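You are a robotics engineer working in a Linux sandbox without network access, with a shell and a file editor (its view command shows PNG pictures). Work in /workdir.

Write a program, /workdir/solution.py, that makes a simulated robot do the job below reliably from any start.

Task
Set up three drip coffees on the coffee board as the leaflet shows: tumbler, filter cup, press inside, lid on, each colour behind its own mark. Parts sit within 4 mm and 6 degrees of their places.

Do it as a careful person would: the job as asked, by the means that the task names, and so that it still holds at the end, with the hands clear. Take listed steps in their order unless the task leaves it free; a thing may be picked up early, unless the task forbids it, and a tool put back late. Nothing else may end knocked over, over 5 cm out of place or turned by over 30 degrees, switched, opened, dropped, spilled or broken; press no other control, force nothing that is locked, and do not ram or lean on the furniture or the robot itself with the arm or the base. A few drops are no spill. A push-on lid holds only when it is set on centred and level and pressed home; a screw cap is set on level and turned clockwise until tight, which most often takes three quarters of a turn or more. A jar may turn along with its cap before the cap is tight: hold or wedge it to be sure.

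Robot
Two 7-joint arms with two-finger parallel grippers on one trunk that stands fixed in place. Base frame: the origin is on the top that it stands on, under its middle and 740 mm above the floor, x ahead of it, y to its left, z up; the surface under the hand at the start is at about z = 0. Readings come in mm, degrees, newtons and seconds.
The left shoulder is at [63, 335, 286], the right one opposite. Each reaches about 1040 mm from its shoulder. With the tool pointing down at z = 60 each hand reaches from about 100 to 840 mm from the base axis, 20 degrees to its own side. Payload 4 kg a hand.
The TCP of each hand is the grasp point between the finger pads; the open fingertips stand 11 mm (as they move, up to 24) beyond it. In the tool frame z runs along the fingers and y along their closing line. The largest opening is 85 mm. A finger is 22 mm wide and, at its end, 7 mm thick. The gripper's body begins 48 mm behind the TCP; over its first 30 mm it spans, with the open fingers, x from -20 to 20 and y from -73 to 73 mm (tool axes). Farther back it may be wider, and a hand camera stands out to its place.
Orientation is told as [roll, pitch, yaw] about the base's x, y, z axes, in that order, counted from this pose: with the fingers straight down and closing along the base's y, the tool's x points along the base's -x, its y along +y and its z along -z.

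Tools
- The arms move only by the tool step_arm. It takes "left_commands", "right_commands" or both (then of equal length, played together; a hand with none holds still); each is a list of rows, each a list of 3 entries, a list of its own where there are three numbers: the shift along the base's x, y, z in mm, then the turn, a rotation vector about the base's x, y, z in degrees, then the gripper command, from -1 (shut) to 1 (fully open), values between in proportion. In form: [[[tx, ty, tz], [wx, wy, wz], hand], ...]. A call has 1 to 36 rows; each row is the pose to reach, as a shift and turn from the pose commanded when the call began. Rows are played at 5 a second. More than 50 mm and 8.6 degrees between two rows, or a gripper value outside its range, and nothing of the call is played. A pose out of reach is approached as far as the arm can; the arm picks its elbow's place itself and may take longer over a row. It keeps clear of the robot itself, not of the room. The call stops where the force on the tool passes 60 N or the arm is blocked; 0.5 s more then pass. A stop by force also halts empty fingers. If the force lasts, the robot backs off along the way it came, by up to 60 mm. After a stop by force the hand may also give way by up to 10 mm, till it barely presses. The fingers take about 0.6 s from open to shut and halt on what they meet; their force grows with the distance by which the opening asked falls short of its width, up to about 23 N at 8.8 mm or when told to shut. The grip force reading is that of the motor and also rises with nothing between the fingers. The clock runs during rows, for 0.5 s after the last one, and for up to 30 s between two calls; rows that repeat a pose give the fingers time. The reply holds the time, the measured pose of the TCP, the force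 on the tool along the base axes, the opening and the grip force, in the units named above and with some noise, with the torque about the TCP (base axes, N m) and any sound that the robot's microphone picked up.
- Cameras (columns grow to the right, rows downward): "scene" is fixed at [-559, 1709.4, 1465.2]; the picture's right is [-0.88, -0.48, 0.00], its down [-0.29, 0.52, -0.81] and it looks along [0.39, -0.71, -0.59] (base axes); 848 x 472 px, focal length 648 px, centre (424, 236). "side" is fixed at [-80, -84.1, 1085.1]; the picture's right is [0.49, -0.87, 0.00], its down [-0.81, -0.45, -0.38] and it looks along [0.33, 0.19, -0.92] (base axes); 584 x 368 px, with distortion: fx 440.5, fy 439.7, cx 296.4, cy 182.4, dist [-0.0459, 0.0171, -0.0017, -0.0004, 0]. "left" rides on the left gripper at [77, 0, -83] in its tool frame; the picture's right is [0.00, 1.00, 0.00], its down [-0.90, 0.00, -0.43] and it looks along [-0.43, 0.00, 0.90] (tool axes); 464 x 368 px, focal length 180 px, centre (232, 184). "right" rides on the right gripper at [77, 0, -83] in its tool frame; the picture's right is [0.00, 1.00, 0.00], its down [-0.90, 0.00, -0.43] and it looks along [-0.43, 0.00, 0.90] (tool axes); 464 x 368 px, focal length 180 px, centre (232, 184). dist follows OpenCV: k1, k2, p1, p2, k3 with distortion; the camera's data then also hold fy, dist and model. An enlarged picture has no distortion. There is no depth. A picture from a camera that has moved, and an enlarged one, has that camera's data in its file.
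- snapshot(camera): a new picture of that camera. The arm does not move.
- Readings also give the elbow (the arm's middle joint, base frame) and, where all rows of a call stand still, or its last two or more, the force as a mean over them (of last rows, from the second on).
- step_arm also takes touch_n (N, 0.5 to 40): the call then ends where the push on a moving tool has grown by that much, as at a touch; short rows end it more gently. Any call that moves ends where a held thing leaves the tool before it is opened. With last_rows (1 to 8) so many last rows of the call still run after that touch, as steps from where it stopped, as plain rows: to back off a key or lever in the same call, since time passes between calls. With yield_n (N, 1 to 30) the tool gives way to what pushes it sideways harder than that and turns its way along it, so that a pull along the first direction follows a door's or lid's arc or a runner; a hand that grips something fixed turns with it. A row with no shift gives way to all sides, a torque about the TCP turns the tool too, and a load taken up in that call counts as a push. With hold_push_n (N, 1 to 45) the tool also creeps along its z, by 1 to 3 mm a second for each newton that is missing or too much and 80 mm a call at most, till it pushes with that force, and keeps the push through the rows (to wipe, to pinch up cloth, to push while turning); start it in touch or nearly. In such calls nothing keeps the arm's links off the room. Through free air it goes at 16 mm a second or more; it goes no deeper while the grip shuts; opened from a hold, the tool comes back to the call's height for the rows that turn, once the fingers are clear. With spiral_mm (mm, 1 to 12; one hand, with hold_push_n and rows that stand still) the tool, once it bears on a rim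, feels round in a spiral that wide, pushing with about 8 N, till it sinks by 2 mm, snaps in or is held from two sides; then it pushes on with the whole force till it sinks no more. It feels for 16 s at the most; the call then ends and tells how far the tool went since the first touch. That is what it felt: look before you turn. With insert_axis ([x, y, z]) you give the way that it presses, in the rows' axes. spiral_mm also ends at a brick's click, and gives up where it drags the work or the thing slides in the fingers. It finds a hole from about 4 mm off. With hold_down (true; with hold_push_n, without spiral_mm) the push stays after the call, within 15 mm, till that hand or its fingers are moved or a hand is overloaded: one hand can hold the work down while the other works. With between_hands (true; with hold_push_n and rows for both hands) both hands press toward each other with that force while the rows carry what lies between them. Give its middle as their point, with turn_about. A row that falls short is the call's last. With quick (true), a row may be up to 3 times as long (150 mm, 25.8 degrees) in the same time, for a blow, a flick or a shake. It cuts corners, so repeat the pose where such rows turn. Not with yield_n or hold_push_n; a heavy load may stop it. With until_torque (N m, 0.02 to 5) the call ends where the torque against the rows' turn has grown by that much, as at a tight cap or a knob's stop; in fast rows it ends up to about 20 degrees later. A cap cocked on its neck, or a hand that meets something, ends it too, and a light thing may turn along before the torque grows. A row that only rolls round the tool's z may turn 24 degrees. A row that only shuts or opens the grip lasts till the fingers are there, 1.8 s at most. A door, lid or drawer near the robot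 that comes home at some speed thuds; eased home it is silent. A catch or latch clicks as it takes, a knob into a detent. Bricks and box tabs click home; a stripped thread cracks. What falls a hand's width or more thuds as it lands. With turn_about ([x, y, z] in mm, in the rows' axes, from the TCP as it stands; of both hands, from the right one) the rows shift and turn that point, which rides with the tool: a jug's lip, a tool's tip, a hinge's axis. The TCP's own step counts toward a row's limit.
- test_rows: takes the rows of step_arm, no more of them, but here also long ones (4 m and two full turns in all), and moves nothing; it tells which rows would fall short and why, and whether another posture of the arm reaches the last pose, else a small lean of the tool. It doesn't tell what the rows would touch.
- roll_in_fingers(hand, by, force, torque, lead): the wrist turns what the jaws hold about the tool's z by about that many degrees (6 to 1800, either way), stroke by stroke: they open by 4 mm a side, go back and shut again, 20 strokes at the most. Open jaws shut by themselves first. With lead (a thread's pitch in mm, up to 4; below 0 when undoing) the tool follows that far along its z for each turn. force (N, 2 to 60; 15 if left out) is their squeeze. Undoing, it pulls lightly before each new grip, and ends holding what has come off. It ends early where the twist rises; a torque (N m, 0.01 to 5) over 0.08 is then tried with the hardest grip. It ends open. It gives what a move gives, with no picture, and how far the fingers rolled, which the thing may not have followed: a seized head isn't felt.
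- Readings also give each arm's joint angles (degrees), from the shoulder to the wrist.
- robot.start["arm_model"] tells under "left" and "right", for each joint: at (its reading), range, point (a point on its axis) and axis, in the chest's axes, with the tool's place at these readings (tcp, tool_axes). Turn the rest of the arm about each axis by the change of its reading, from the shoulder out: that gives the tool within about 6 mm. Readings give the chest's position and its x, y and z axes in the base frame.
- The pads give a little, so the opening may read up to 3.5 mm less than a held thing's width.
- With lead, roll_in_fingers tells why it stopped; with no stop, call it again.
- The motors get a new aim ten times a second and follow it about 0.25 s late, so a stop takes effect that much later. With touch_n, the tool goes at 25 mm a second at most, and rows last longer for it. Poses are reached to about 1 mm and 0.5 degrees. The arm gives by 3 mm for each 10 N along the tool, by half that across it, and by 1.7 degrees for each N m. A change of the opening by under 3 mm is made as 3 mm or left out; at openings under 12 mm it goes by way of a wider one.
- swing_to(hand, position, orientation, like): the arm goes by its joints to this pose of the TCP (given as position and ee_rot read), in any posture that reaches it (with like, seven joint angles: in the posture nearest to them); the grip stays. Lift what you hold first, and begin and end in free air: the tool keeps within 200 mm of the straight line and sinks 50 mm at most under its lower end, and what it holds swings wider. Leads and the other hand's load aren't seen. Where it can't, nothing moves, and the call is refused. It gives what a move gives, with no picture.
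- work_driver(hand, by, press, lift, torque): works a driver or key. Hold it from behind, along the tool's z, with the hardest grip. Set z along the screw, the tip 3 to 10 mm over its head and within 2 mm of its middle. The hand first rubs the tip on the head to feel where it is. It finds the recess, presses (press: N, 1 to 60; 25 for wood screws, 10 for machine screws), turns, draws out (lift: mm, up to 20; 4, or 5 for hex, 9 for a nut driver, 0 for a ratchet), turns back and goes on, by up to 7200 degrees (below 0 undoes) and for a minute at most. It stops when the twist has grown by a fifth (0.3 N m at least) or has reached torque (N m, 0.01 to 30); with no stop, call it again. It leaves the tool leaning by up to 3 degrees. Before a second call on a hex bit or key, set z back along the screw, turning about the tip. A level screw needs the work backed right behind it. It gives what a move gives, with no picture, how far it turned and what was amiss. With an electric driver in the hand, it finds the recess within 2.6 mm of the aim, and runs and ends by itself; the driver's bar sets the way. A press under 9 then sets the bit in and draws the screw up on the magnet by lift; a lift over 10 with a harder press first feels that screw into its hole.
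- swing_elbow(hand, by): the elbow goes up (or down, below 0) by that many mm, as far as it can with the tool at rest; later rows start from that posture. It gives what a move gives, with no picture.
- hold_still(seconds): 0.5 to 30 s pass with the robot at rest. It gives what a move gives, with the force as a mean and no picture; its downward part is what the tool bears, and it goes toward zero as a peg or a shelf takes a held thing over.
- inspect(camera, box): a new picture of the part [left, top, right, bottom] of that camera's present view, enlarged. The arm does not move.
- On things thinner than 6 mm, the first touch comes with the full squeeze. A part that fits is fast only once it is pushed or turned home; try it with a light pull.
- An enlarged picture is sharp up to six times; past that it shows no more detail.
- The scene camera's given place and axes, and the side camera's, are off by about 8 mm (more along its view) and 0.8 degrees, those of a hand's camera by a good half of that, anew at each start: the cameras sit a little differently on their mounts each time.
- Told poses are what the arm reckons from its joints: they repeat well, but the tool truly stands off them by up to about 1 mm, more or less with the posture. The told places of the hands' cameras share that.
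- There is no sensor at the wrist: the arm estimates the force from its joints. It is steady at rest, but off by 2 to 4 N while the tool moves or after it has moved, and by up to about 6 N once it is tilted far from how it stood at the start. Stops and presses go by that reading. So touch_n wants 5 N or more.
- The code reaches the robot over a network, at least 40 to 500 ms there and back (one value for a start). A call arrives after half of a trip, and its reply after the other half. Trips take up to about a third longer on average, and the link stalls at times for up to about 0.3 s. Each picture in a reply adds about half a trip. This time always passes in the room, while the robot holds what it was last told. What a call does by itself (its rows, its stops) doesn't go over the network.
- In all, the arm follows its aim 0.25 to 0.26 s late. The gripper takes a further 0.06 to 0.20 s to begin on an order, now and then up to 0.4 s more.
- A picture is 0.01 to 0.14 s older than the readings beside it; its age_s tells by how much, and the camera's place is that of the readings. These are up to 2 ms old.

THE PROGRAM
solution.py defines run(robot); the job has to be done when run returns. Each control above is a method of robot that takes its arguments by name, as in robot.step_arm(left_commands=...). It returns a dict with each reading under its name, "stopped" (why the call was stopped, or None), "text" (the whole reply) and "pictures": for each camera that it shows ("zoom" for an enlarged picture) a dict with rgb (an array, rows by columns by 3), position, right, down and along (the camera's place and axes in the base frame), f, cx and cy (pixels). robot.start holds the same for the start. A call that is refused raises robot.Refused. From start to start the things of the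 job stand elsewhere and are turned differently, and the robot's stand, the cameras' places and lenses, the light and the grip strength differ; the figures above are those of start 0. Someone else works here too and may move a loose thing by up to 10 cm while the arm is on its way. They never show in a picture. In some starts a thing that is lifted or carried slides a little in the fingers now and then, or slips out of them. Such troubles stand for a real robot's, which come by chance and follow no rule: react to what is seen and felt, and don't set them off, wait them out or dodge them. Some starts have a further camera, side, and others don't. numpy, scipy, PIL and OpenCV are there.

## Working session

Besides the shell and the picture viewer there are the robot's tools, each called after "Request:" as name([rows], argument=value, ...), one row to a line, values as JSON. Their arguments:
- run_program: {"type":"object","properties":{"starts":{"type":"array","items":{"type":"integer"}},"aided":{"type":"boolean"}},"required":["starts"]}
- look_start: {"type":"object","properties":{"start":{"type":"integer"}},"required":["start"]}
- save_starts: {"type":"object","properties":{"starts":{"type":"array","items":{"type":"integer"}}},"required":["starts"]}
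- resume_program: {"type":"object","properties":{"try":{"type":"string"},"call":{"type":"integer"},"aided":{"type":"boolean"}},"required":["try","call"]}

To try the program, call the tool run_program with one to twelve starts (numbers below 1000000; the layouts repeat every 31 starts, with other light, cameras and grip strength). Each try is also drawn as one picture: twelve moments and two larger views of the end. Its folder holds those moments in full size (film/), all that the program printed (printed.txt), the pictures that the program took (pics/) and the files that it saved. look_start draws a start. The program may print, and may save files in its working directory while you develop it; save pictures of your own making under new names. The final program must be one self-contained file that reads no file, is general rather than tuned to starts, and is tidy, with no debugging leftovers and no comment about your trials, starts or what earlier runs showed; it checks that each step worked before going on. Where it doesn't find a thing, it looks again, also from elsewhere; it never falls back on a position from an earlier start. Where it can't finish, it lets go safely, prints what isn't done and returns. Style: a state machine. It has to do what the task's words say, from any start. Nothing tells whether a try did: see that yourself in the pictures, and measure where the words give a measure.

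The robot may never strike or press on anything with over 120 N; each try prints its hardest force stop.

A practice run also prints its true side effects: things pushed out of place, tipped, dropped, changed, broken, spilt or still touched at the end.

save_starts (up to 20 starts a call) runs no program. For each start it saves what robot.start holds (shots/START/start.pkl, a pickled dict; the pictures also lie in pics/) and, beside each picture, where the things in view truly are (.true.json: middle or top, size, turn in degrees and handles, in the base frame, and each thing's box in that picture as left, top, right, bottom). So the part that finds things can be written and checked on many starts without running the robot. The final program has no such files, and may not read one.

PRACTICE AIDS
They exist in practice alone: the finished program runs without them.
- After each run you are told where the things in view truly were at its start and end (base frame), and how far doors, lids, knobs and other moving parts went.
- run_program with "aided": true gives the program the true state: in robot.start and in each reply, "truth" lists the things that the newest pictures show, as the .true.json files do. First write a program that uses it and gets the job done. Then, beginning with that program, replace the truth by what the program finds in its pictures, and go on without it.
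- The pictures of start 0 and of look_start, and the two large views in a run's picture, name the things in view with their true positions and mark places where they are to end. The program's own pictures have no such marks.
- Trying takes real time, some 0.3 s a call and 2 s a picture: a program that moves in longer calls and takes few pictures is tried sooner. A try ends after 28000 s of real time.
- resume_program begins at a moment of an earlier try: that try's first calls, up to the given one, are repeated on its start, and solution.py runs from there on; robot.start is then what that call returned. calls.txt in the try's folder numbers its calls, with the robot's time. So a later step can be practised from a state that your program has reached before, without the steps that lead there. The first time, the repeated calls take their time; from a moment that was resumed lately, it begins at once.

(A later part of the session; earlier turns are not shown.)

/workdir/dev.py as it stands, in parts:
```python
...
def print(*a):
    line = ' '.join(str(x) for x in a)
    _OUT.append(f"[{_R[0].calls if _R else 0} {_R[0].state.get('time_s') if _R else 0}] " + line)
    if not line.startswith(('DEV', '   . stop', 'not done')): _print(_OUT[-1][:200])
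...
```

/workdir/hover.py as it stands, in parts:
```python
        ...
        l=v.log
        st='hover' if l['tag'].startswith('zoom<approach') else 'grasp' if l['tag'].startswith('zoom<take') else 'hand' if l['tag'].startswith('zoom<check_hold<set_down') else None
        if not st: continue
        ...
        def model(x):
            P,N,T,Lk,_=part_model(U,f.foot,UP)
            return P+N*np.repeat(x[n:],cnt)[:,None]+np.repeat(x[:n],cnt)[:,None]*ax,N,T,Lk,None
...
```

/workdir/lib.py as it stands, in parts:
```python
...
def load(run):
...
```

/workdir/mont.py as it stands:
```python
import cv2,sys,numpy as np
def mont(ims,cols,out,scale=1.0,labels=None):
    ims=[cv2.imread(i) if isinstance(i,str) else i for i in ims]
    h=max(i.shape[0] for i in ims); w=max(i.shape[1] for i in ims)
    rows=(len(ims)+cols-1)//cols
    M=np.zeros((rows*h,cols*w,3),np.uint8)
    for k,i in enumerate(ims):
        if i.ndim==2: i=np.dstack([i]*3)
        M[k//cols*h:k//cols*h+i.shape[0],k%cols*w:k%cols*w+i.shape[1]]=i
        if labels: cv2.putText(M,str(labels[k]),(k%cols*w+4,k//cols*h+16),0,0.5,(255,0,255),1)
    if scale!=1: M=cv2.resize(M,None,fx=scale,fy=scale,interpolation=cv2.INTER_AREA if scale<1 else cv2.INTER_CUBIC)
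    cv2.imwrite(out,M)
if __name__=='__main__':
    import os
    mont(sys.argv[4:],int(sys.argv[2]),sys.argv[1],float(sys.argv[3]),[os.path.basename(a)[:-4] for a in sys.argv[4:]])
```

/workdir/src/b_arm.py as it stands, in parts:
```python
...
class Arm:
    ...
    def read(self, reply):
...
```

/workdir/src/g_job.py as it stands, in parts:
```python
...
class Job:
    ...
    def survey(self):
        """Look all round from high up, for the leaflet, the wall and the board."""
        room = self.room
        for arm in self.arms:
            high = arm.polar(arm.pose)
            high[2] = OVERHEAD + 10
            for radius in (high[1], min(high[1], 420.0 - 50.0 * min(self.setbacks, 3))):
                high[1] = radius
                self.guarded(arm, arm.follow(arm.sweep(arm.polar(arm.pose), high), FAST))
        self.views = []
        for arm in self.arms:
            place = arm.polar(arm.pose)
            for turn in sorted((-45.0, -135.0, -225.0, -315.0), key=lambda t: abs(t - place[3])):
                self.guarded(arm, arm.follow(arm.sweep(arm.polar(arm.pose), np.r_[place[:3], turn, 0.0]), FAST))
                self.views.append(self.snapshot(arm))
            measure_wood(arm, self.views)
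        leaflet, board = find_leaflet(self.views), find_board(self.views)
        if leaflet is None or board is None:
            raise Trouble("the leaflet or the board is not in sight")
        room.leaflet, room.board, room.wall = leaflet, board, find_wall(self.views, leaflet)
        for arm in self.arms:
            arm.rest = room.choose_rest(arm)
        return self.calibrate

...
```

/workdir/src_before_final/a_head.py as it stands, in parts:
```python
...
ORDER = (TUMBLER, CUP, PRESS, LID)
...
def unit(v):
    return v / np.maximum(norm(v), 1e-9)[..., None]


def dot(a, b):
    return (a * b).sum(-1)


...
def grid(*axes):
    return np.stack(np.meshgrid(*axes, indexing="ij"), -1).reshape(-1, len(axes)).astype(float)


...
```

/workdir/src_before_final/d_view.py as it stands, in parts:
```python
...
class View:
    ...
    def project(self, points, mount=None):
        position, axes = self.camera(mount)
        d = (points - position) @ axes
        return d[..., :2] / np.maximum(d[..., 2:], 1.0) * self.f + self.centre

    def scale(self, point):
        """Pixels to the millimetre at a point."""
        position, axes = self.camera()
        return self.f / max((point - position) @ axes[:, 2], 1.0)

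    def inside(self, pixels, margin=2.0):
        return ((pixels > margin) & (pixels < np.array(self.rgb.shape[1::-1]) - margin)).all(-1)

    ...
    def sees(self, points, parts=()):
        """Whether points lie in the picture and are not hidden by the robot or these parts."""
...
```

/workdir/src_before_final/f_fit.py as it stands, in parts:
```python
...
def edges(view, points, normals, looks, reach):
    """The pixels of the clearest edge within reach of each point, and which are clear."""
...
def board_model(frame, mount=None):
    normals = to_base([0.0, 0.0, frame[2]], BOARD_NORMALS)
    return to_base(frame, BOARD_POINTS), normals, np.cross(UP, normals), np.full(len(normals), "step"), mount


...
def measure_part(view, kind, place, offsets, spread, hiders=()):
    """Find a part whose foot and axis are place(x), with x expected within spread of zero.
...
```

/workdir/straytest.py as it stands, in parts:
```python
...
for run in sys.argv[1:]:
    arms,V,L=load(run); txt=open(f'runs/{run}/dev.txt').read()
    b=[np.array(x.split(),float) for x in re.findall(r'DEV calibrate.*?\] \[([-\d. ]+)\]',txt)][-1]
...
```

```bash
cd /workdir && cat > calib2.py <<'EOF'
from lib import *
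import re
def fitv(views, model, start, expected, spread, reaches):
    x=np.array(start,float)
    for reach in reaches:
        points,normals,tangents,looks,mounts=model(x); found=[]
        for view,m in zip(views,mounts):
            view.mount=m
            seen=view.sees(points)&view.inside(view.project(points),6.)
            pixels,clear=edges(view,points,normals,looks,reach)
            along=unit(view.project(points+.1*tangents)-view.project(points))
            found.append((view,seen&clear,pixels,along[:,::-1]*[1,-1]/view.scale(points.mean(0))))
        def residuals(x):
            points,*_,mounts=model(x)
            miss=np.concatenate([dot(v.project(points,m)-p,a)[g] for (v,g,p,a),m in zip(found,mounts)])/(.12*reach)
            return np.concatenate([np.sign(miss)*np.sqrt(np.log1p(miss**2)),(x-expected)/spread])
        x=least_squares(residuals,x,x_scale=spread,max_nfev=25).x
    return x
def cal2(views,m,b,st,sr):
    n=len(views); spread=np.r_[[8,8,8,.8,.8,.8,20,20,5.],np.tile([st]*3+[sr]*3,n)]
    x=fitv(views,lambda y:board_model(y[6:9],y[:6]+y[9:].reshape(n,6)),np.r_[m,b,np.zeros(6*n)],np.r_[np.zeros(6),b,np.zeros(6*n)],spread,(2.,1.5))
    return x[:6],x[6:9],x[9:].reshape(n,6)
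def inhand(v,mount):
    k,foot,axis=v.log['holds'][v.arm.name]; kind=next(q for q in ORDER if q.name==k); v.mount=mount; tcp,axes=v.tool
    f0=foot*[1,0,1]
    x,s=measure_part(v,kind,lambda x:(tcp+(f0+x)@axes.T,axis@axes.T),grid([0],np.arange(-3,3.1,.75),np.arange(-4,4.1)),np.array([.5,3.,5.]))
    return x,s
VAR=eval(sys.argv[1]); out=[]
for run in sys.argv[2:]:
    try: arms,V,L=load(run); txt=open(f'runs/{run}/dev.txt').read()
    except Exception: continue
    for a in arms:
        c=re.findall(r'DEV calibrate %s (\[.*?\]) \[([-\d. ]+)\]'%a.name,txt)
        cv=[v for v in V if v.arm is a and 'calibrate' in v.log['tag'] and v.log['tag'].startswith('zoom')]
        hv=[v for v in V if v.arm is a and v.log['tag'].startswith('zoom<check_hold') and a.name in v.log['holds']]
        if len(c)!=1 or not hv or len(cv)>4: continue
        hv=hv[1::max(1,len(hv)//3)][:3]
        m,b=np.array(eval(c[0][0])),np.array(c[0][1].split(),float)
        ms=[(m,b,0)]+[cal2(cv,m,b,*q) for q in VAR]
        r=[]
        for mm,bb,d in ms:
            h=[inhand(v,mm) for v in hv]; h=[x for x,s in h if s>.6]; r.append(np.median(h,0)[1] if h else np.nan)
        out.append((run,a.name,r,ms)); print(run,a.name,np.array(r),np.round(ms[-1][0]-m,1),np.round(ms[-1][2].std(0),2).tolist(),flush=True)
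pickle.dump(out,open(f'/tmp/cal_{os.getpid()}.pkl','wb'))
print('rms',np.sqrt(np.nanmean(np.square([o[2] for o in out]),0)).round(2).tolist())
EOF
V="[(.3,.02),(.6,.02),(.6,.1)]"
(OMP_NUM_THREADS=1 python calib2.py "$V" $(ls -d runs/02[02]_* runs/019_* | cut -d/ -f2) > /tmp/c1.txt 2>&1) & (OMP_NUM_THREADS=1 python calib2.py "$V" $(ls -d runs/01[68]_* runs/012_* | cut -d/ -f2) > /tmp/c2.txt 2>&1); wait; cat /tmp/c1.txt; tail -32 /tmp/c2.txt
```

```text
019_start106 left [0.3 0.5 0.6 0.6] [-0.1  0.3  0.2  0.1  0.1 -0.3] [0.02, 0.09, 0.19, 0.14, 0.1, 0.05]
019_start106 right [0.1 0.1 0.3 0.4] [-0.  -0.3 -0.  -0.   0.1 -0.2] [0.18, 0.18, 0.05, 0.09, 0.11, 0.05]
019_start107 left [ 0.1 -0.2 -0.2 -0.2] [ 0.4 -0.9 -0.4 -0.2 -0.2  0.3] [0.08, 0.14, 0.22, 0.04, 0.07, 0.04]
019_start107 right [ 0.5  0.2  0.2 -0.1] [-0.6 -0.5 -0.1 -0.1  0.   0.1] [0.08, 0.11, 0.09, 0.07, 0.13, 0.05]
019_start108 left [ 0.1 -0.1 -0.2 -0.3] [ 0.   0.2  0.1  0.1 -0.1  0.3] [0.12, 0.26, 0.12, 0.07, 0.09, 0.05]
019_start108 right [-1.3 -0.  -0.  -0.2] [ 0.3 -1.8 -0.7 -0.4  0.2 -0.6] [0.13, 0.17, 0.29, 0.04, 0.05, 0.03]
019_start109 left [ 0.8 -0.1 -0.3 -0. ] [-1.1 -0.  -0.   0.   0.2  0.2] [0.11, 0.17, 0.2, 0.07, 0.09, 0.05]
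019_start109 right [-1.3 -0.7 -0.6 -1. ] [-0.1  0.9  0.3  0.1  0.1 -0.2] [0.11, 0.15, 0.2, 0.11, 0.13, 0.05]
020_start110 left [0.1 0.3 0.3 0.1] [ 0.1  0.6  0.2  0.1 -0.1 -0. ] [0.06, 0.07, 0.12, 0.16, 0.1, 0.05]
020_start110 right [-0.8  0.5  0.7  0.7] [ 0.9 -0.2 -0.2 -0.   0.1 -0.6] [0.12, 0.14, 0.07, 0.11, 0.11, 0.04]
020_start111 left [ 0.7  0.3  0.  -0.3] [-0.7 -0.6 -0.2 -0.1 -0.1  0.4] [0.17, 0.05, 0.08, 0.08, 0.11, 0.04]
020_start111 right [ 0.4 -0.3 -0.3 -0.2] [-0.7 -0.7 -0.2 -0.1  0.1  0.3] [0.09, 0.09, 0.15, 0.14, 0.11, 0.05]
020_start112 left [-0.1 -0.1 -0.1 -0.1] [-0.2  0.3  0.1  0.1  0.1 -0.1] [0.1, 0.16, 0.24, 0.09, 0.1, 0.06]
020_start112 right [1.6 0.4 0.1 0. ] [-1.   0.3  0.2  0.  -0.1  0.8] [0.12, 0.21, 0.14, 0.11, 0.07, 0.04]
020_start113 left [-0.   0.2  0.2 -0.5] [ 0.  -0.   0.  -0.  -0.2  0.2] [0.13, 0.14, 0.15, 0.13, 0.14, 0.06]
020_start113 right [ 0.2 -0.2 -0.2 -0.2] [-0.8  0.2  0.   0.1  0.2  0.1] [0.06, 0.1, 0.12, 0.14, 0.09, 0.04]
020_start114 left [-0.1  0.7  0.7  0.4] [ 0.6 -0.2 -0.  -0.1 -0.1 -0.2] [0.14, 0.23, 0.08, 0.07, 0.06, 0.03]
020_start114 right [0.3 0.  0.2 0.3] [-0.3  0.4 -0.1  0.1  0.1 -0.1] [0.13, 0.17, 0.23, 0.04, 0.09, 0.03]
020_start115 left [-0.1  0.1  0.1 -0.1] [-0.  -0.1 -0.3 -0.1  0.   0. ] [0.05, 0.16, 0.11, 0.12, 0.15, 0.07]
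020_start115 right [ 0.6  0.2  0.1 -0. ] [ 0.3  0.8  0.3  0.2 -0.3  0.6] [0.03, 0.18, 0.22, 0.1, 0.07, 0.04]
022_start1001 left [-1.7 -0.1  0.1  0.3] [ 1.1  0.5  0.2 -0.   0.3 -1.1] [0.2, 0.19, 0.1, 0.13, 0.11, 0.05]
022_start1001 right [ 0.4  0.1 -0.  -0. ] [ 0.   0.2  0.1  0.1 -0.1  0.3] [0.16, 0.11, 0.15, 0.06, 0.1, 0.05]
022_start1007 left [-0.3 -0.2 -0.3 -0.2] [ 0.1 -0.2 -0.2 -0.  -0.  -0. ] [0.07, 0.21, 0.11, 0.07, 0.11, 0.05]
022_start1007 right [-0.4 -0.3 -0.7 -0.6] [-0.1 -1.3 -0.5 -0.3 -0.   0.1] [0.13, 0.26, 0.19, 0.05, 0.07, 0.04]
rms [0.71, 0.32, 0.35, 0.38]
012_start17 left [-0.1 -0.   0.1 -0.1] [-0.1 -0.  -0.1  0.   0.  -0.2] [0.24, 0.08, 0.15, 0.16, 0.12, 0.06]
012_start17 right [ 0.8 -0.3 -0.3 -0.7] [-0.9 -0.3 -0.2 -0.1 -0.1  0.7] [0.16, 0.05, 0.07, 0.15, 0.05, 0.03]
012_start18 left [-0.  -0.4 -0.2 -0.4] [-0.5 -0.1 -0.   0.   0.1  0.1] [0.11, 0.25, 0.16, 0.1, 0.15, 0.07]
012_start18 right [ 0.2 -1.  -1.  -0.6] [-1.  -0.9 -0.3 -0.2  0.1  0.3] [0.16, 0.15, 0.38, 0.12, 0.13, 0.07]
012_start19 left [-0.4 -0.1 -0.1  0.1] [-0.8  1.1  0.5  0.3  0.4 -0.5] [0.07, 0.19, 0.14, 0.07, 0.1, 0.06]
012_start21 left [0.2 0.2 0.2 0.5] [ 0.5  0.1 -0.1 -0.  -0.1 -0.1] [0.18, 0.14, 0.2, 0.08, 0.11, 0.06]
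012_start21 right [ 0.4 -0.1 -0.5 -0.3] [-0.1  0.7  0.3  0.2 -0.2  0.4] [0.15, 0.16, 0.15, 0.03, 0.09, 0.04]
012_start23 left [nan nan nan nan] [ 0.3 -0.5 -0.2 -0.1 -0.2  0.2] [0.05, 0.21, 0.13, 0.11, 0.12, 0.05]
012_start24 left [-0.3 -0.1 -0.2 -0.5] [ 0.3 -0.2 -0.  -0.1 -0.2  0.3] [0.15, 0.24, 0.19, 0.03, 0.1, 0.05]
012_start24 right [-0.1  0.2  0.2  0.2] [ 0.  -0.7 -0.2 -0.1  0.1 -0.3] [0.13, 0.09, 0.15, 0.09, 0.08, 0.05]
016_start25 left [-0.1  0.1  0.3  0.1] [-0.   0.2  0.1  0.1  0.1 -0.2] [0.13, 0.14, 0.04, 0.11, 0.1, 0.05]
016_start25 right [0.3 0.2 0.3 0.2] [-0.2  0.3 -0.   0.1  0.1  0. ] [0.1, 0.14, 0.19, 0.12, 0.09, 0.05]
016_start28 left [-0.2 -0.1 -0.1  0.2] [-0.3 -0.2 -0.  -0.   0.2 -0.3] [0.22, 0.27, 0.11, 0.09, 0.09, 0.05]
016_start28 right [ 0.6  0.2 -0.1  0. ] [ 0.  -0.5 -0.2 -0.1 -0.2  0.5] [0.17, 0.14, 0.09, 0.05, 0.06, 0.04]
016_start29 left [-0.3  0.1  0.2  0.3] [ 0.3 -0.4 -0.3 -0.1  0.  -0.2] [0.12, 0.06, 0.18, 0.06, 0.09, 0.03]
016_start29 right [ 0.  -0.   0.2  0. ] [-0.2 -0.5 -0.3 -0.1  0.1 -0.1] [0.1, 0.08, 0.21, 0.1, 0.1, 0.04]
016_start30 left [0.3 0.4 0.3 0.3] [ 0.1 -0.7 -0.3 -0.2 -0.  -0.1] [0.23, 0.06, 0.19, 0.15, 0.14, 0.05]
016_start30 right [ 0.2 -0.2  0.   0.1] [-0.6  0.  -0.1  0.   0.2 -0.1] [0.17, 0.24, 0.08, 0.14, 0.07, 0.04]
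018_start101 left [-0.4 -0.   0.   0.1] [ 0.2 -1.1 -0.4 -0.3  0.1 -0.3] [0.1, 0.11, 0.27, 0.06, 0.1, 0.05]
018_start101 right [-0.1  0.1  0.1  0.1] [ 0.1  0.2  0.2  0.   0.  -0.1] [0.14, 0.04, 0.21, 0.08, 0.07, 0.04]
018_start102 left [-0.   0.1 -0.  -0.4] [ 1.2 -0.6 -0.4 -0.1 -0.6  0.6] [0.11, 0.15, 0.26, 0.09, 0.05, 0.02]
018_start102 right [0.1 0.6 0.6 0.5] [ 0.3 -0.3 -0.1 -0.  -0.  -0.2] [0.14, 0.14, 0.17, 0.06, 0.08, 0.06]
018_start103 left [ 0.3  0.  -0.2 -0.2] [ 0.6 -0.4 -0.1 -0.  -0.4  0.4] [0.1, 0.15, 0.1, 0.1, 0.11, 0.07]
018_start103 right [-1.  -0.4 -0.2 -0.3] [ 0.4 -0.5 -0.3 -0.1  0.1 -0.2] [0.17, 0.2, 0.04, 0.12, 0.07, 0.04]
018_start104 left [-0.1 -0.1 -0.2 -0.3] [ 0.1 -0.1 -0.1  0.  -0.1  0.3] [0.14, 0.09, 0.15, 0.08, 0.05, 0.03]
018_start104 right [ 0.6 -0.2 -0.2 -0.2] [-0.9  0.4  0.1  0.1  0.1  0.2] [0.12, 0.18, 0.21, 0.08, 0.1, 0.04]
018_start105 left [ 0.1 -0.  -0.   0.2] [-0.2 -0.1 -0.3 -0.   0.1 -0.1] [0.03, 0.12, 0.12, 0.13, 0.04, 0.01]
018_start105 right [-0.3 -0.2 -0.  -0.1] [-0.4 -0.9 -0.4 -0.2  0.2 -0.3] [0.11, 0.15, 0.33, 0.08, 0.1, 0.05]
rms [0.35, 0.29, 0.3, 0.31]
```

```bash
cd /workdir && ls && wc -l src/* && cat build.sh && cat src/f_fit.py
```

```text
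bias.py
build.sh
cal0.pkl
calib2.py
dbg.py
dev.py
downs.py
drops.py
e1.py
e2.py
e2.txt
e3.py
e4.py
e5.py
e6.py
e7.py
ed.py
evalfall.py
evalhold.py
evalid.py
events.py
exlib.py
final_v1.py
finalerr.py
g1.py
g2.py
g3.py
g4.py
holds.py
hough.py
hover.py
judge.py
lib.py
lying.py
mont.py
p0.txt
p1.txt
pic.py
pics
plantest.py
r0.txt
r1.txt
radii.py
rescuetest.py
runs
shots
sol_dev_backup.py
solution.py
src
src_before_final
src_before_rescue
start0
straytest.py
t22.py
t_board.py
tbl.py
u1.txt
u2.txt
underbias.py
v
w0.txt
w1.txt
waytest.py
  234 src/a_head.py
  268 src/b_arm.py
  328 src/c_room.py
   98 src/d_view.py
  119 src/e_find.py
  247 src/f_fit.py
   98 src/f_g_fallen.py
  485 src/g_job.py
 1877 total
#!/bin/bash
cd /workdir
if [ "$1" = final ]; then cat src/[a-h]_*.py | grep -v 'print("DEV' > solution.py; else cat src/[a-h]_*.py dev.py > solution.py; fi
python -c "import solution" && wc -l solution.py
# ------------------------------------------------------ measuring by outlines


def contrast(view, points, normals, looks):
    """How clearly the picture shows an edge of the given look at each point."""
    pixel = 1.0 / view.scale(points.reshape(-1, 3).mean(0))
    thin = np.isin(looks, ("line", "groove", "holes"))
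    gap = np.where(thin, max(1.6, 1.6 * pixel), max(0.5, pixel))[:, None] * normals
    inner, middle, outer = (view.sample(view.project(points + k * gap)) for k in (-1, 0, 1))
    return np.select([looks == "line", thin, looks == "rise", looks == "fall"],
                     [3.0 * (middle - np.maximum(inner, outer))[..., 2],
                      2.0 * (np.minimum(inner, outer) - middle).max(-1),
                      1.5 * (outer - inner).max(-1), 2.0 * (inner - outer)[..., 2]],
                     norm(outer - inner)) / (middle.max(-1) + 60.0)


def edges(view, points, normals, looks, reach):
    """The pixels of the clearest edge within reach of each point, and which are clear."""
    offsets = np.linspace(-reach, reach, 2 * int(reach / 0.2) + 1)
    profile = ndimage.gaussian_filter1d(
        contrast(view, points + offsets[:, None, None] * normals, normals, looks), 1.0, axis=0)
    peaks = (profile[1:-1] >= profile[:-2]) & (profile[1:-1] > profile[2:])
    nearness = 1 - 0.5 * (offsets[1:-1, None] / reach) ** 2
    best, each = np.where(peaks, profile[1:-1] * nearness, -1).argmax(0) + 1, np.arange(len(points))
    before, top, after = (profile[best + k, each] for k in (-1, 0, 1))
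    shift = offsets[best] + (offsets[1] - offsets[0]) * 0.5 * np.clip(
        (before - after) / np.minimum(before - 2 * top + after, -1e-9), -1, 1)
    return view.project(points + shift[:, None] * normals), peaks.any(0) & (top > np.where(looks == "holes", 0.2, 0.06))


def fit(views, model, start, expected, spread, reaches, hiders=lambda x: ()):
    """Fit a model to the edges in the views.

    The model gives points, outward normals, tangents, looks and the camera's mount for its
    parameters, which should lie within spread of those expected.  Returns the parameters and,
    for each view and point, whether it lies on an edge (not a number where it is hidden).
    """
    x = np.array(start, float)
    for reach in reaches:
        points, normals, tangents, looks, mount = model(x)
        found = []
        for view in views:
            view.mount = view.mount if mount is None else mount
            seen = view.sees(points, hiders(x)) & view.inside(view.project(points), 6.0)
            pixels, clear = edges(view, points, normals, looks, reach)
            along = unit(view.project(points + 0.1 * tangents) - view.project(points))
            found.append((view, seen, seen & clear, pixels, along[:, ::-1] * [1, -1] / view.scale(points.mean(0))))

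        def misses(x):
            points, *_, mount = model(x)
            return [dot(view.project(points, mount) - pixels, across) for view, _, _, pixels, across in found]

        def residuals(x):
            miss = np.concatenate([m[good] for m, (_, _, good, _, _) in zip(misses(x), found)]) / (0.12 * reach)
            return np.concatenate([np.sign(miss) * np.sqrt(np.log1p(miss ** 2)), (x - expected) / spread])

        x = least_squares(residuals, x, x_scale=spread, max_nfev=25).x
    return x, np.array([np.where(seen & (good | (looks != "holes")), good & (np.abs(miss) < 0.6), np.nan)
                        for miss, (_, seen, good, _, _) in zip(misses(x), found)])


def support(hits):
    """The share of the visible outline that lies on edges; small if little of it is visible."""
    return float(np.nansum(hits) / max(np.isfinite(hits).sum(), 25))


def board_outline():
    """Points on the edges of the board's top, its marks and its recesses, with their normals."""
    points, normals = [], []
    for middle, half, counts in [(np.zeros(2), BOARD_HALF, (24, 10))] + [(m, MARK_HALF, (12, 5)) for m in MARKS]:
        for axis, side in itertools.product((0, 1), (-1, 1)):
            normal = side * np.eye(2)[1 - axis]
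            for share in np.linspace(-0.85, 0.85, counts[axis]):
                points.append(middle + half * (normal + share * np.eye(2)[axis]))
                normals.append(normal)
    for middle, angle in itertools.product(RECESSES, np.arange(0.0, 360.0, 10.0)):
        normals.append(heading(angle)[:2])
        points.append(middle + RECESS_RADIUS * normals[-1])
    return at_height(points, BOARD_TOP), at_height(normals, 0.0)


BOARD_POINTS, BOARD_NORMALS = board_outline()


def board_model(frame, mount=None):
    normals = to_base([0.0, 0.0, frame[2]], BOARD_NORMALS)
    return to_base(frame, BOARD_POINTS), normals, np.cross(UP, normals), np.full(len(normals), "step"), mount


def snap_board(view, frame, reach, hiders=()):
    """The frame near this one at which most of the board's outline lies on edges."""
    seen = view.sees(to_base(frame, BOARD_POINTS), hiders)
    for step in (reach / 8, reach / 24):
        frames = frame + grid(np.arange(-8, 9), np.arange(-8, 9), np.arange(-4, 5)) * step * [1, 1, 0.4]
        normals = to_base(frames * [0, 0, 1], BOARD_NORMALS[seen])
        clear = contrast(view, to_base(frames, BOARD_POINTS[seen]), normals, np.full(seen.sum(), "step"))
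        frame = frames[np.minimum(clear, 0.3).sum(-1).argmax()]
    return frame


def measure_board(view, frame, hiders=()):
    """The board's frame in one view, and how well it is borne out."""
    frame, hits = fit([view], board_model, snap_board(view, frame, 12.0, hiders), frame, np.array([9.0, 9.0, 3.0]),
                      (2.5, 1.5), lambda x: hiders)
    return frame, support(hits) if np.isfinite(hits).sum() > 60 else 0.0


def calibrate(views, frame):
    """The camera's mount and the board's frame from several views of the board."""
    spread = np.array([8.0, 8.0, 8.0, 0.8, 0.8, 0.8, 20.0, 20.0, 5.0])
    x = np.r_[np.zeros(6), frame]
    frames = [snap_board(view, frame, 24.0) for view in views]
    targets = [view.project(to_base(f, BOARD_POINTS[::9])) for view, f in zip(views, frames)]

    def misses(y):
        points = to_base(y[6:], BOARD_POINTS[::9])
        return np.concatenate([((view.project(points, y[:6]) - target) / view.scale(points[0]))[view.inside(target)]
                               .ravel() for view, target in zip(views, targets)] + [(y - x) / spread])

    rough = least_squares(misses, x, loss="soft_l1").x
    x, hits = fit(views, lambda y: board_model(y[6:], y[:6]), rough, x, spread, (7.0, 5.0, 3.0, 2.0, 1.5))
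    return x[:6], x[6:], [support(h) for h in hits]


def part_model(kind, foot, axis):
    counts = [72 if radius > 10 else 24 for radius, _, _ in kind.rings]
    rings = [circle(foot, axis, radius, height, n) for (radius, height, _), n in zip(kind.rings, counts)]
    points, normals = (np.concatenate(column, -2) for column in zip(*rings))
    tangents = np.cross(np.asarray(axis)[..., None, :], normals)
    return points, normals, tangents, np.repeat([look for _, _, look in kind.rings], counts), None


def measure_part(view, kind, place, offsets, spread, hiders=()):
    """Find a part whose foot and axis are place(x), with x expected within spread of zero.

    The offsets are searched first.  Returns x and how well it is borne out.
    """
    def opaque(x):
        return [p for p in (*hiders, Part(kind, None, *place(x))) if p.kind is not TUMBLER]

    points, normals, _, looks, _ = part_model(kind, *place(offsets))
    seen = view.sees(part_model(kind, *place(0 * spread))[0], opaque(0 * spread))
    if seen.sum() < 15:
        return 0 * spread, 0.0
    clear = contrast(view, points[:, seen], np.broadcast_to(normals, points.shape)[:, seen], looks[seen])
    merit = np.clip(clear / 0.35, 0.0, 1.0).mean(-1) - 0.03 * np.sqrt(1 + norm(offsets / spread) ** 2)
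    x, hits = fit([view], lambda x: part_model(kind, *place(x)), offsets[merit.argmax()], 0 * spread, spread,
                  (1.6, 1.0, 0.8), opaque)
    return x, support(hits)


def locate(view, kind, guess, reach, hiders=()):
    """An upright part of this kind near a foot, and how well it is borne out."""
    steps = np.arange(-reach, reach + 0.1, 1.0 if reach < 25 else 1.5)
    x, score = measure_part(view, kind, lambda x: (guess + at_height(x, 0.0), UP), grid(steps, steps),
                            np.array([reach, reach]), hiders)
    part = Part(kind, None, guess + at_height(x, 0.0))
    part.colour = part_colour(view, part)
    return part, score


def patch(view, part, radii, height):
    """The tones on circles round a part's axis, where they can be seen."""
    points = np.concatenate([circle(part.foot, part.axis, r, height, 24)[0] for r in radii])
    seen = view.sees(points, [part] if part.kind is not TUMBLER else ())
    return view.sample(view.project(points[seen] if seen.any() else points), view.tones)


def part_colour(view, part):
    if not part.kind.coloured:
        return None
    radii, height = ((32, 34, 36), 9.0) if part.kind is CUP else ((19, 23, 27), 10.0)
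    return colour_of(patch(view, part, radii, height))


def likeness(view, part):
    """How far the tones inside a part's outline are those of its kind, from 0 to 1."""
    if part.kind is TUMBLER:
        milk = patch(view, part, (5, 11, 17), 23.0)
        return np.mean((milk[:, 0] < -0.1) & (milk[:, 1] > -0.36) & (milk[:, 2] > -0.45))
    if part.kind is CUP:
        return np.mean(patch(view, part, (8, 15, 21), 66.1)[:, 2] < -0.25)
    if part.kind is PRESS:
        return np.mean(patch(view, part, (12, 17, 22), 4.1)[:, 0] < -0.1)
    knob, disc = patch(view, part, (1, 3, 5), 30.1), patch(view, part, (19, 23, 27), 10.0)
    return min(np.mean((knob[:, 2] < 0.0) & (knob[:, 0] < 0.1)), np.mean(~is_wood(disc)),
               np.mean(norm(disc - np.median(knob, 0)) > 0.3))


def identify(view, foot, reach, hiders=()):
    """The upright part that stands near a place, or None."""
    found = [(score * likeness(view, part), part)
             for part, score in (locate(view, kind, foot, reach, hiders) for kind in ORDER)]
    score, part = max(found, key=lambda f: f[0])
    return part if score > 0.45 else None


def measure_hold(view, hold):
    """How a part sits in the fingers now, and how well that is borne out.

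    It is taken to have slid along its axis, unless a free shift and turn fit clearly better.
    The fingers centre it, so a shift seen along their closing line is mostly the camera's error.
    """
    tcp, axes = view.tool
    kind, grip = hold.part.kind, hold.part.grip
    pinch = grip.height - grip.depth
    ways = np.array([np.cross(hold.axis, [0, 1, 0]), [0, 1, 0], -hold.axis])

    def in_tool(x):
        lean = np.radians(hold.lean + x[..., 3:])
        axis = np.sin(lean) * [1, 0, 0] - np.cos(lean) * UP
        return (hold.foot + pinch * hold.axis) * [1, 0, 1] + x[..., :3] @ ways - pinch * axis, axis

    def place(x):
        foot, axis = in_tool(x)
        return tcp + foot @ axes.T, axis @ axes.T

    slides = np.arange(-6.0, hold.part.overlap)
    x, score = measure_part(view, kind, place, grid([0], [0], slides, [0]), np.array([0.2, 0.4, 5.0, 0.05]))
    if score < 0.7:
        offsets = grid(np.arange(-7, 7.1, 1.0), [0], slides[:20:2], np.arange(-15, 15.1, 3.0))
        free, better = measure_part(view, kind, place, offsets, np.array([2.0, 0.4, 2.0, 2.0]))
        if better > score + 0.22:
            x, score = free, better
    return Hold(hold.part, *in_tool(x * [1, 0.3, 1, 1])), score


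def measure_seat(view, part, hiders=()):
    """A part in its stack with its height and tilt left free, and how well it is borne out."""
    def place(x):
        return part.foot + x[..., :3], unit(UP + np.radians(at_height(x[..., 3:], 0.0)))

    offsets = grid(np.arange(-6, 6.1), np.arange(-6, 6.1), [0, 3, 6], [-6, 0, 6], [-6, 0, 6])
    x, score = measure_part(view, part.kind, place, offsets, np.array([3.0, 3.0, 1.5, 2.0, 2.0]), hiders)
    return Part(part.kind, part.colour, *place(x), part.slot), score


def read_marks(views, board):
    """The colour of each mark on the board."""
    colours = []
    for middle in MARKS:
        points = to_base(board, at_height(middle + grid(np.arange(-18, 19, 6), (-4, 0, 4)), BOARD_TOP))
        colours.append(colour_of(np.concatenate(
            [view.sample(view.project(points), view.tones)[view.sees(points)] for view in views] + [np.zeros((1, 3))])))
    return colours
```

```bash
cd /workdir && cat calib2.py && cat ed.py
```

```text
from lib import *
import re
def fitv(views, model, start, expected, spread, reaches):
    x=np.array(start,float)
    for reach in reaches:
        points,normals,tangents,looks,mounts=model(x); found=[]
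        for view,m in zip(views,mounts):
            view.mount=m
            seen=view.sees(points)&view.inside(view.project(points),6.)
            pixels,clear=edges(view,points,normals,looks,reach)
            along=unit(view.project(points+.1*tangents)-view.project(points))
            found.append((view,seen&clear,pixels,along[:,::-1]*[1,-1]/view.scale(points.mean(0))))
        def residuals(x):
            points,*_,mounts=model(x)
            miss=np.concatenate([dot(v.project(points,m)-p,a)[g] for (v,g,p,a),m in zip(found,mounts)])/(.12*reach)
            return np.concatenate([np.sign(miss)*np.sqrt(np.log1p(miss**2)),(x-expected)/spread])
        x=least_squares(residuals,x,x_scale=spread,max_nfev=25).x
    return x
def cal2(views,m,b,st,sr):
    n=len(views); spread=np.r_[[8,8,8,.8,.8,.8,20,20,5.],np.tile([st]*3+[sr]*3,n)]
    x=fitv(views,lambda y:board_model(y[6:9],y[:6]+y[9:].reshape(n,6)),np.r_[m,b,np.zeros(6*n)],np.r_[np.zeros(6),b,np.zeros(6*n)],spread,(2.,1.5))
    return x[:6],x[6:9],x[9:].reshape(n,6)
def inhand(v,mount):
    k,foot,axis=v.log['holds'][v.arm.name]; kind=next(q for q in ORDER if q.name==k); v.mount=mount; tcp,axes=v.tool
    f0=foot*[1,0,1]
    x,s=measure_part(v,kind,lambda x:(tcp+(f0+x)@axes.T,axis@axes.T),grid([0],np.arange(-3,3.1,.75),np.arange(-4,4.1)),np.array([.5,3.,5.]))
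    return x,s
VAR=eval(sys.argv[1]); out=[]
for run in sys.argv[2:]:
    try: arms,V,L=load(run); txt=open(f'runs/{run}/dev.txt').read()
    except Exception: continue
    for a in arms:
        c=re.findall(r'DEV calibrate %s (\[.*?\]) \[([-\d. ]+)\]'%a.name,txt)
        cv=[v for v in V if v.arm is a and 'calibrate' in v.log['tag'] and v.log['tag'].startswith('zoom')]
        hv=[v for v in V if v.arm is a and v.log['tag'].startswith('zoom<check_hold') and a.name in v.log['holds']]
        if len(c)!=1 or not hv or len(cv)>4: continue
        hv=hv[1::max(1,len(hv)//3)][:3]
        m,b=np.array(eval(c[0][0])),np.array(c[0][1].split(),float)
        ms=[(m,b,0)]+[cal2(cv,m,b,*q) for q in VAR]
        r=[]
        for mm,bb,d in ms:
            h=[inhand(v,mm) for v in hv]; h=[x for x,s in h if s>.6]; r.append(np.median(h,0)[1] if h else np.nan)
        out.append((run,a.name,r,ms)); print(run,a.name,np.array(r),np.round(ms[-1][0]-m,1),np.round(ms[-1][2].std(0),2).tolist(),flush=True)
pickle.dump(out,open(f'/tmp/cal_{os.getpid()}.pkl','wb'))
print('rms',np.sqrt(np.nanmean(np.square([o[2] for o in out]),0)).round(2).tolist())
def sub(f,old,new):
    s=open(f).read(); assert s.count(old)==1,(f,old,s.count(old)); open(f,'w').write(s.replace(old,new))
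def between(f,a,b,new):
    s=open(f).read(); i=s.index(a); j=s.index(b,i) if b else len(s); open(f,'w').write(s[:i]+new+s[j:])
A,B,C,D,E,F,G=[f'/workdir/src/{n}.py' for n in('a_head','b_arm','c_room','d_view','e_find','f_fit','g_job')]
DEV='/workdir/dev.py'
```

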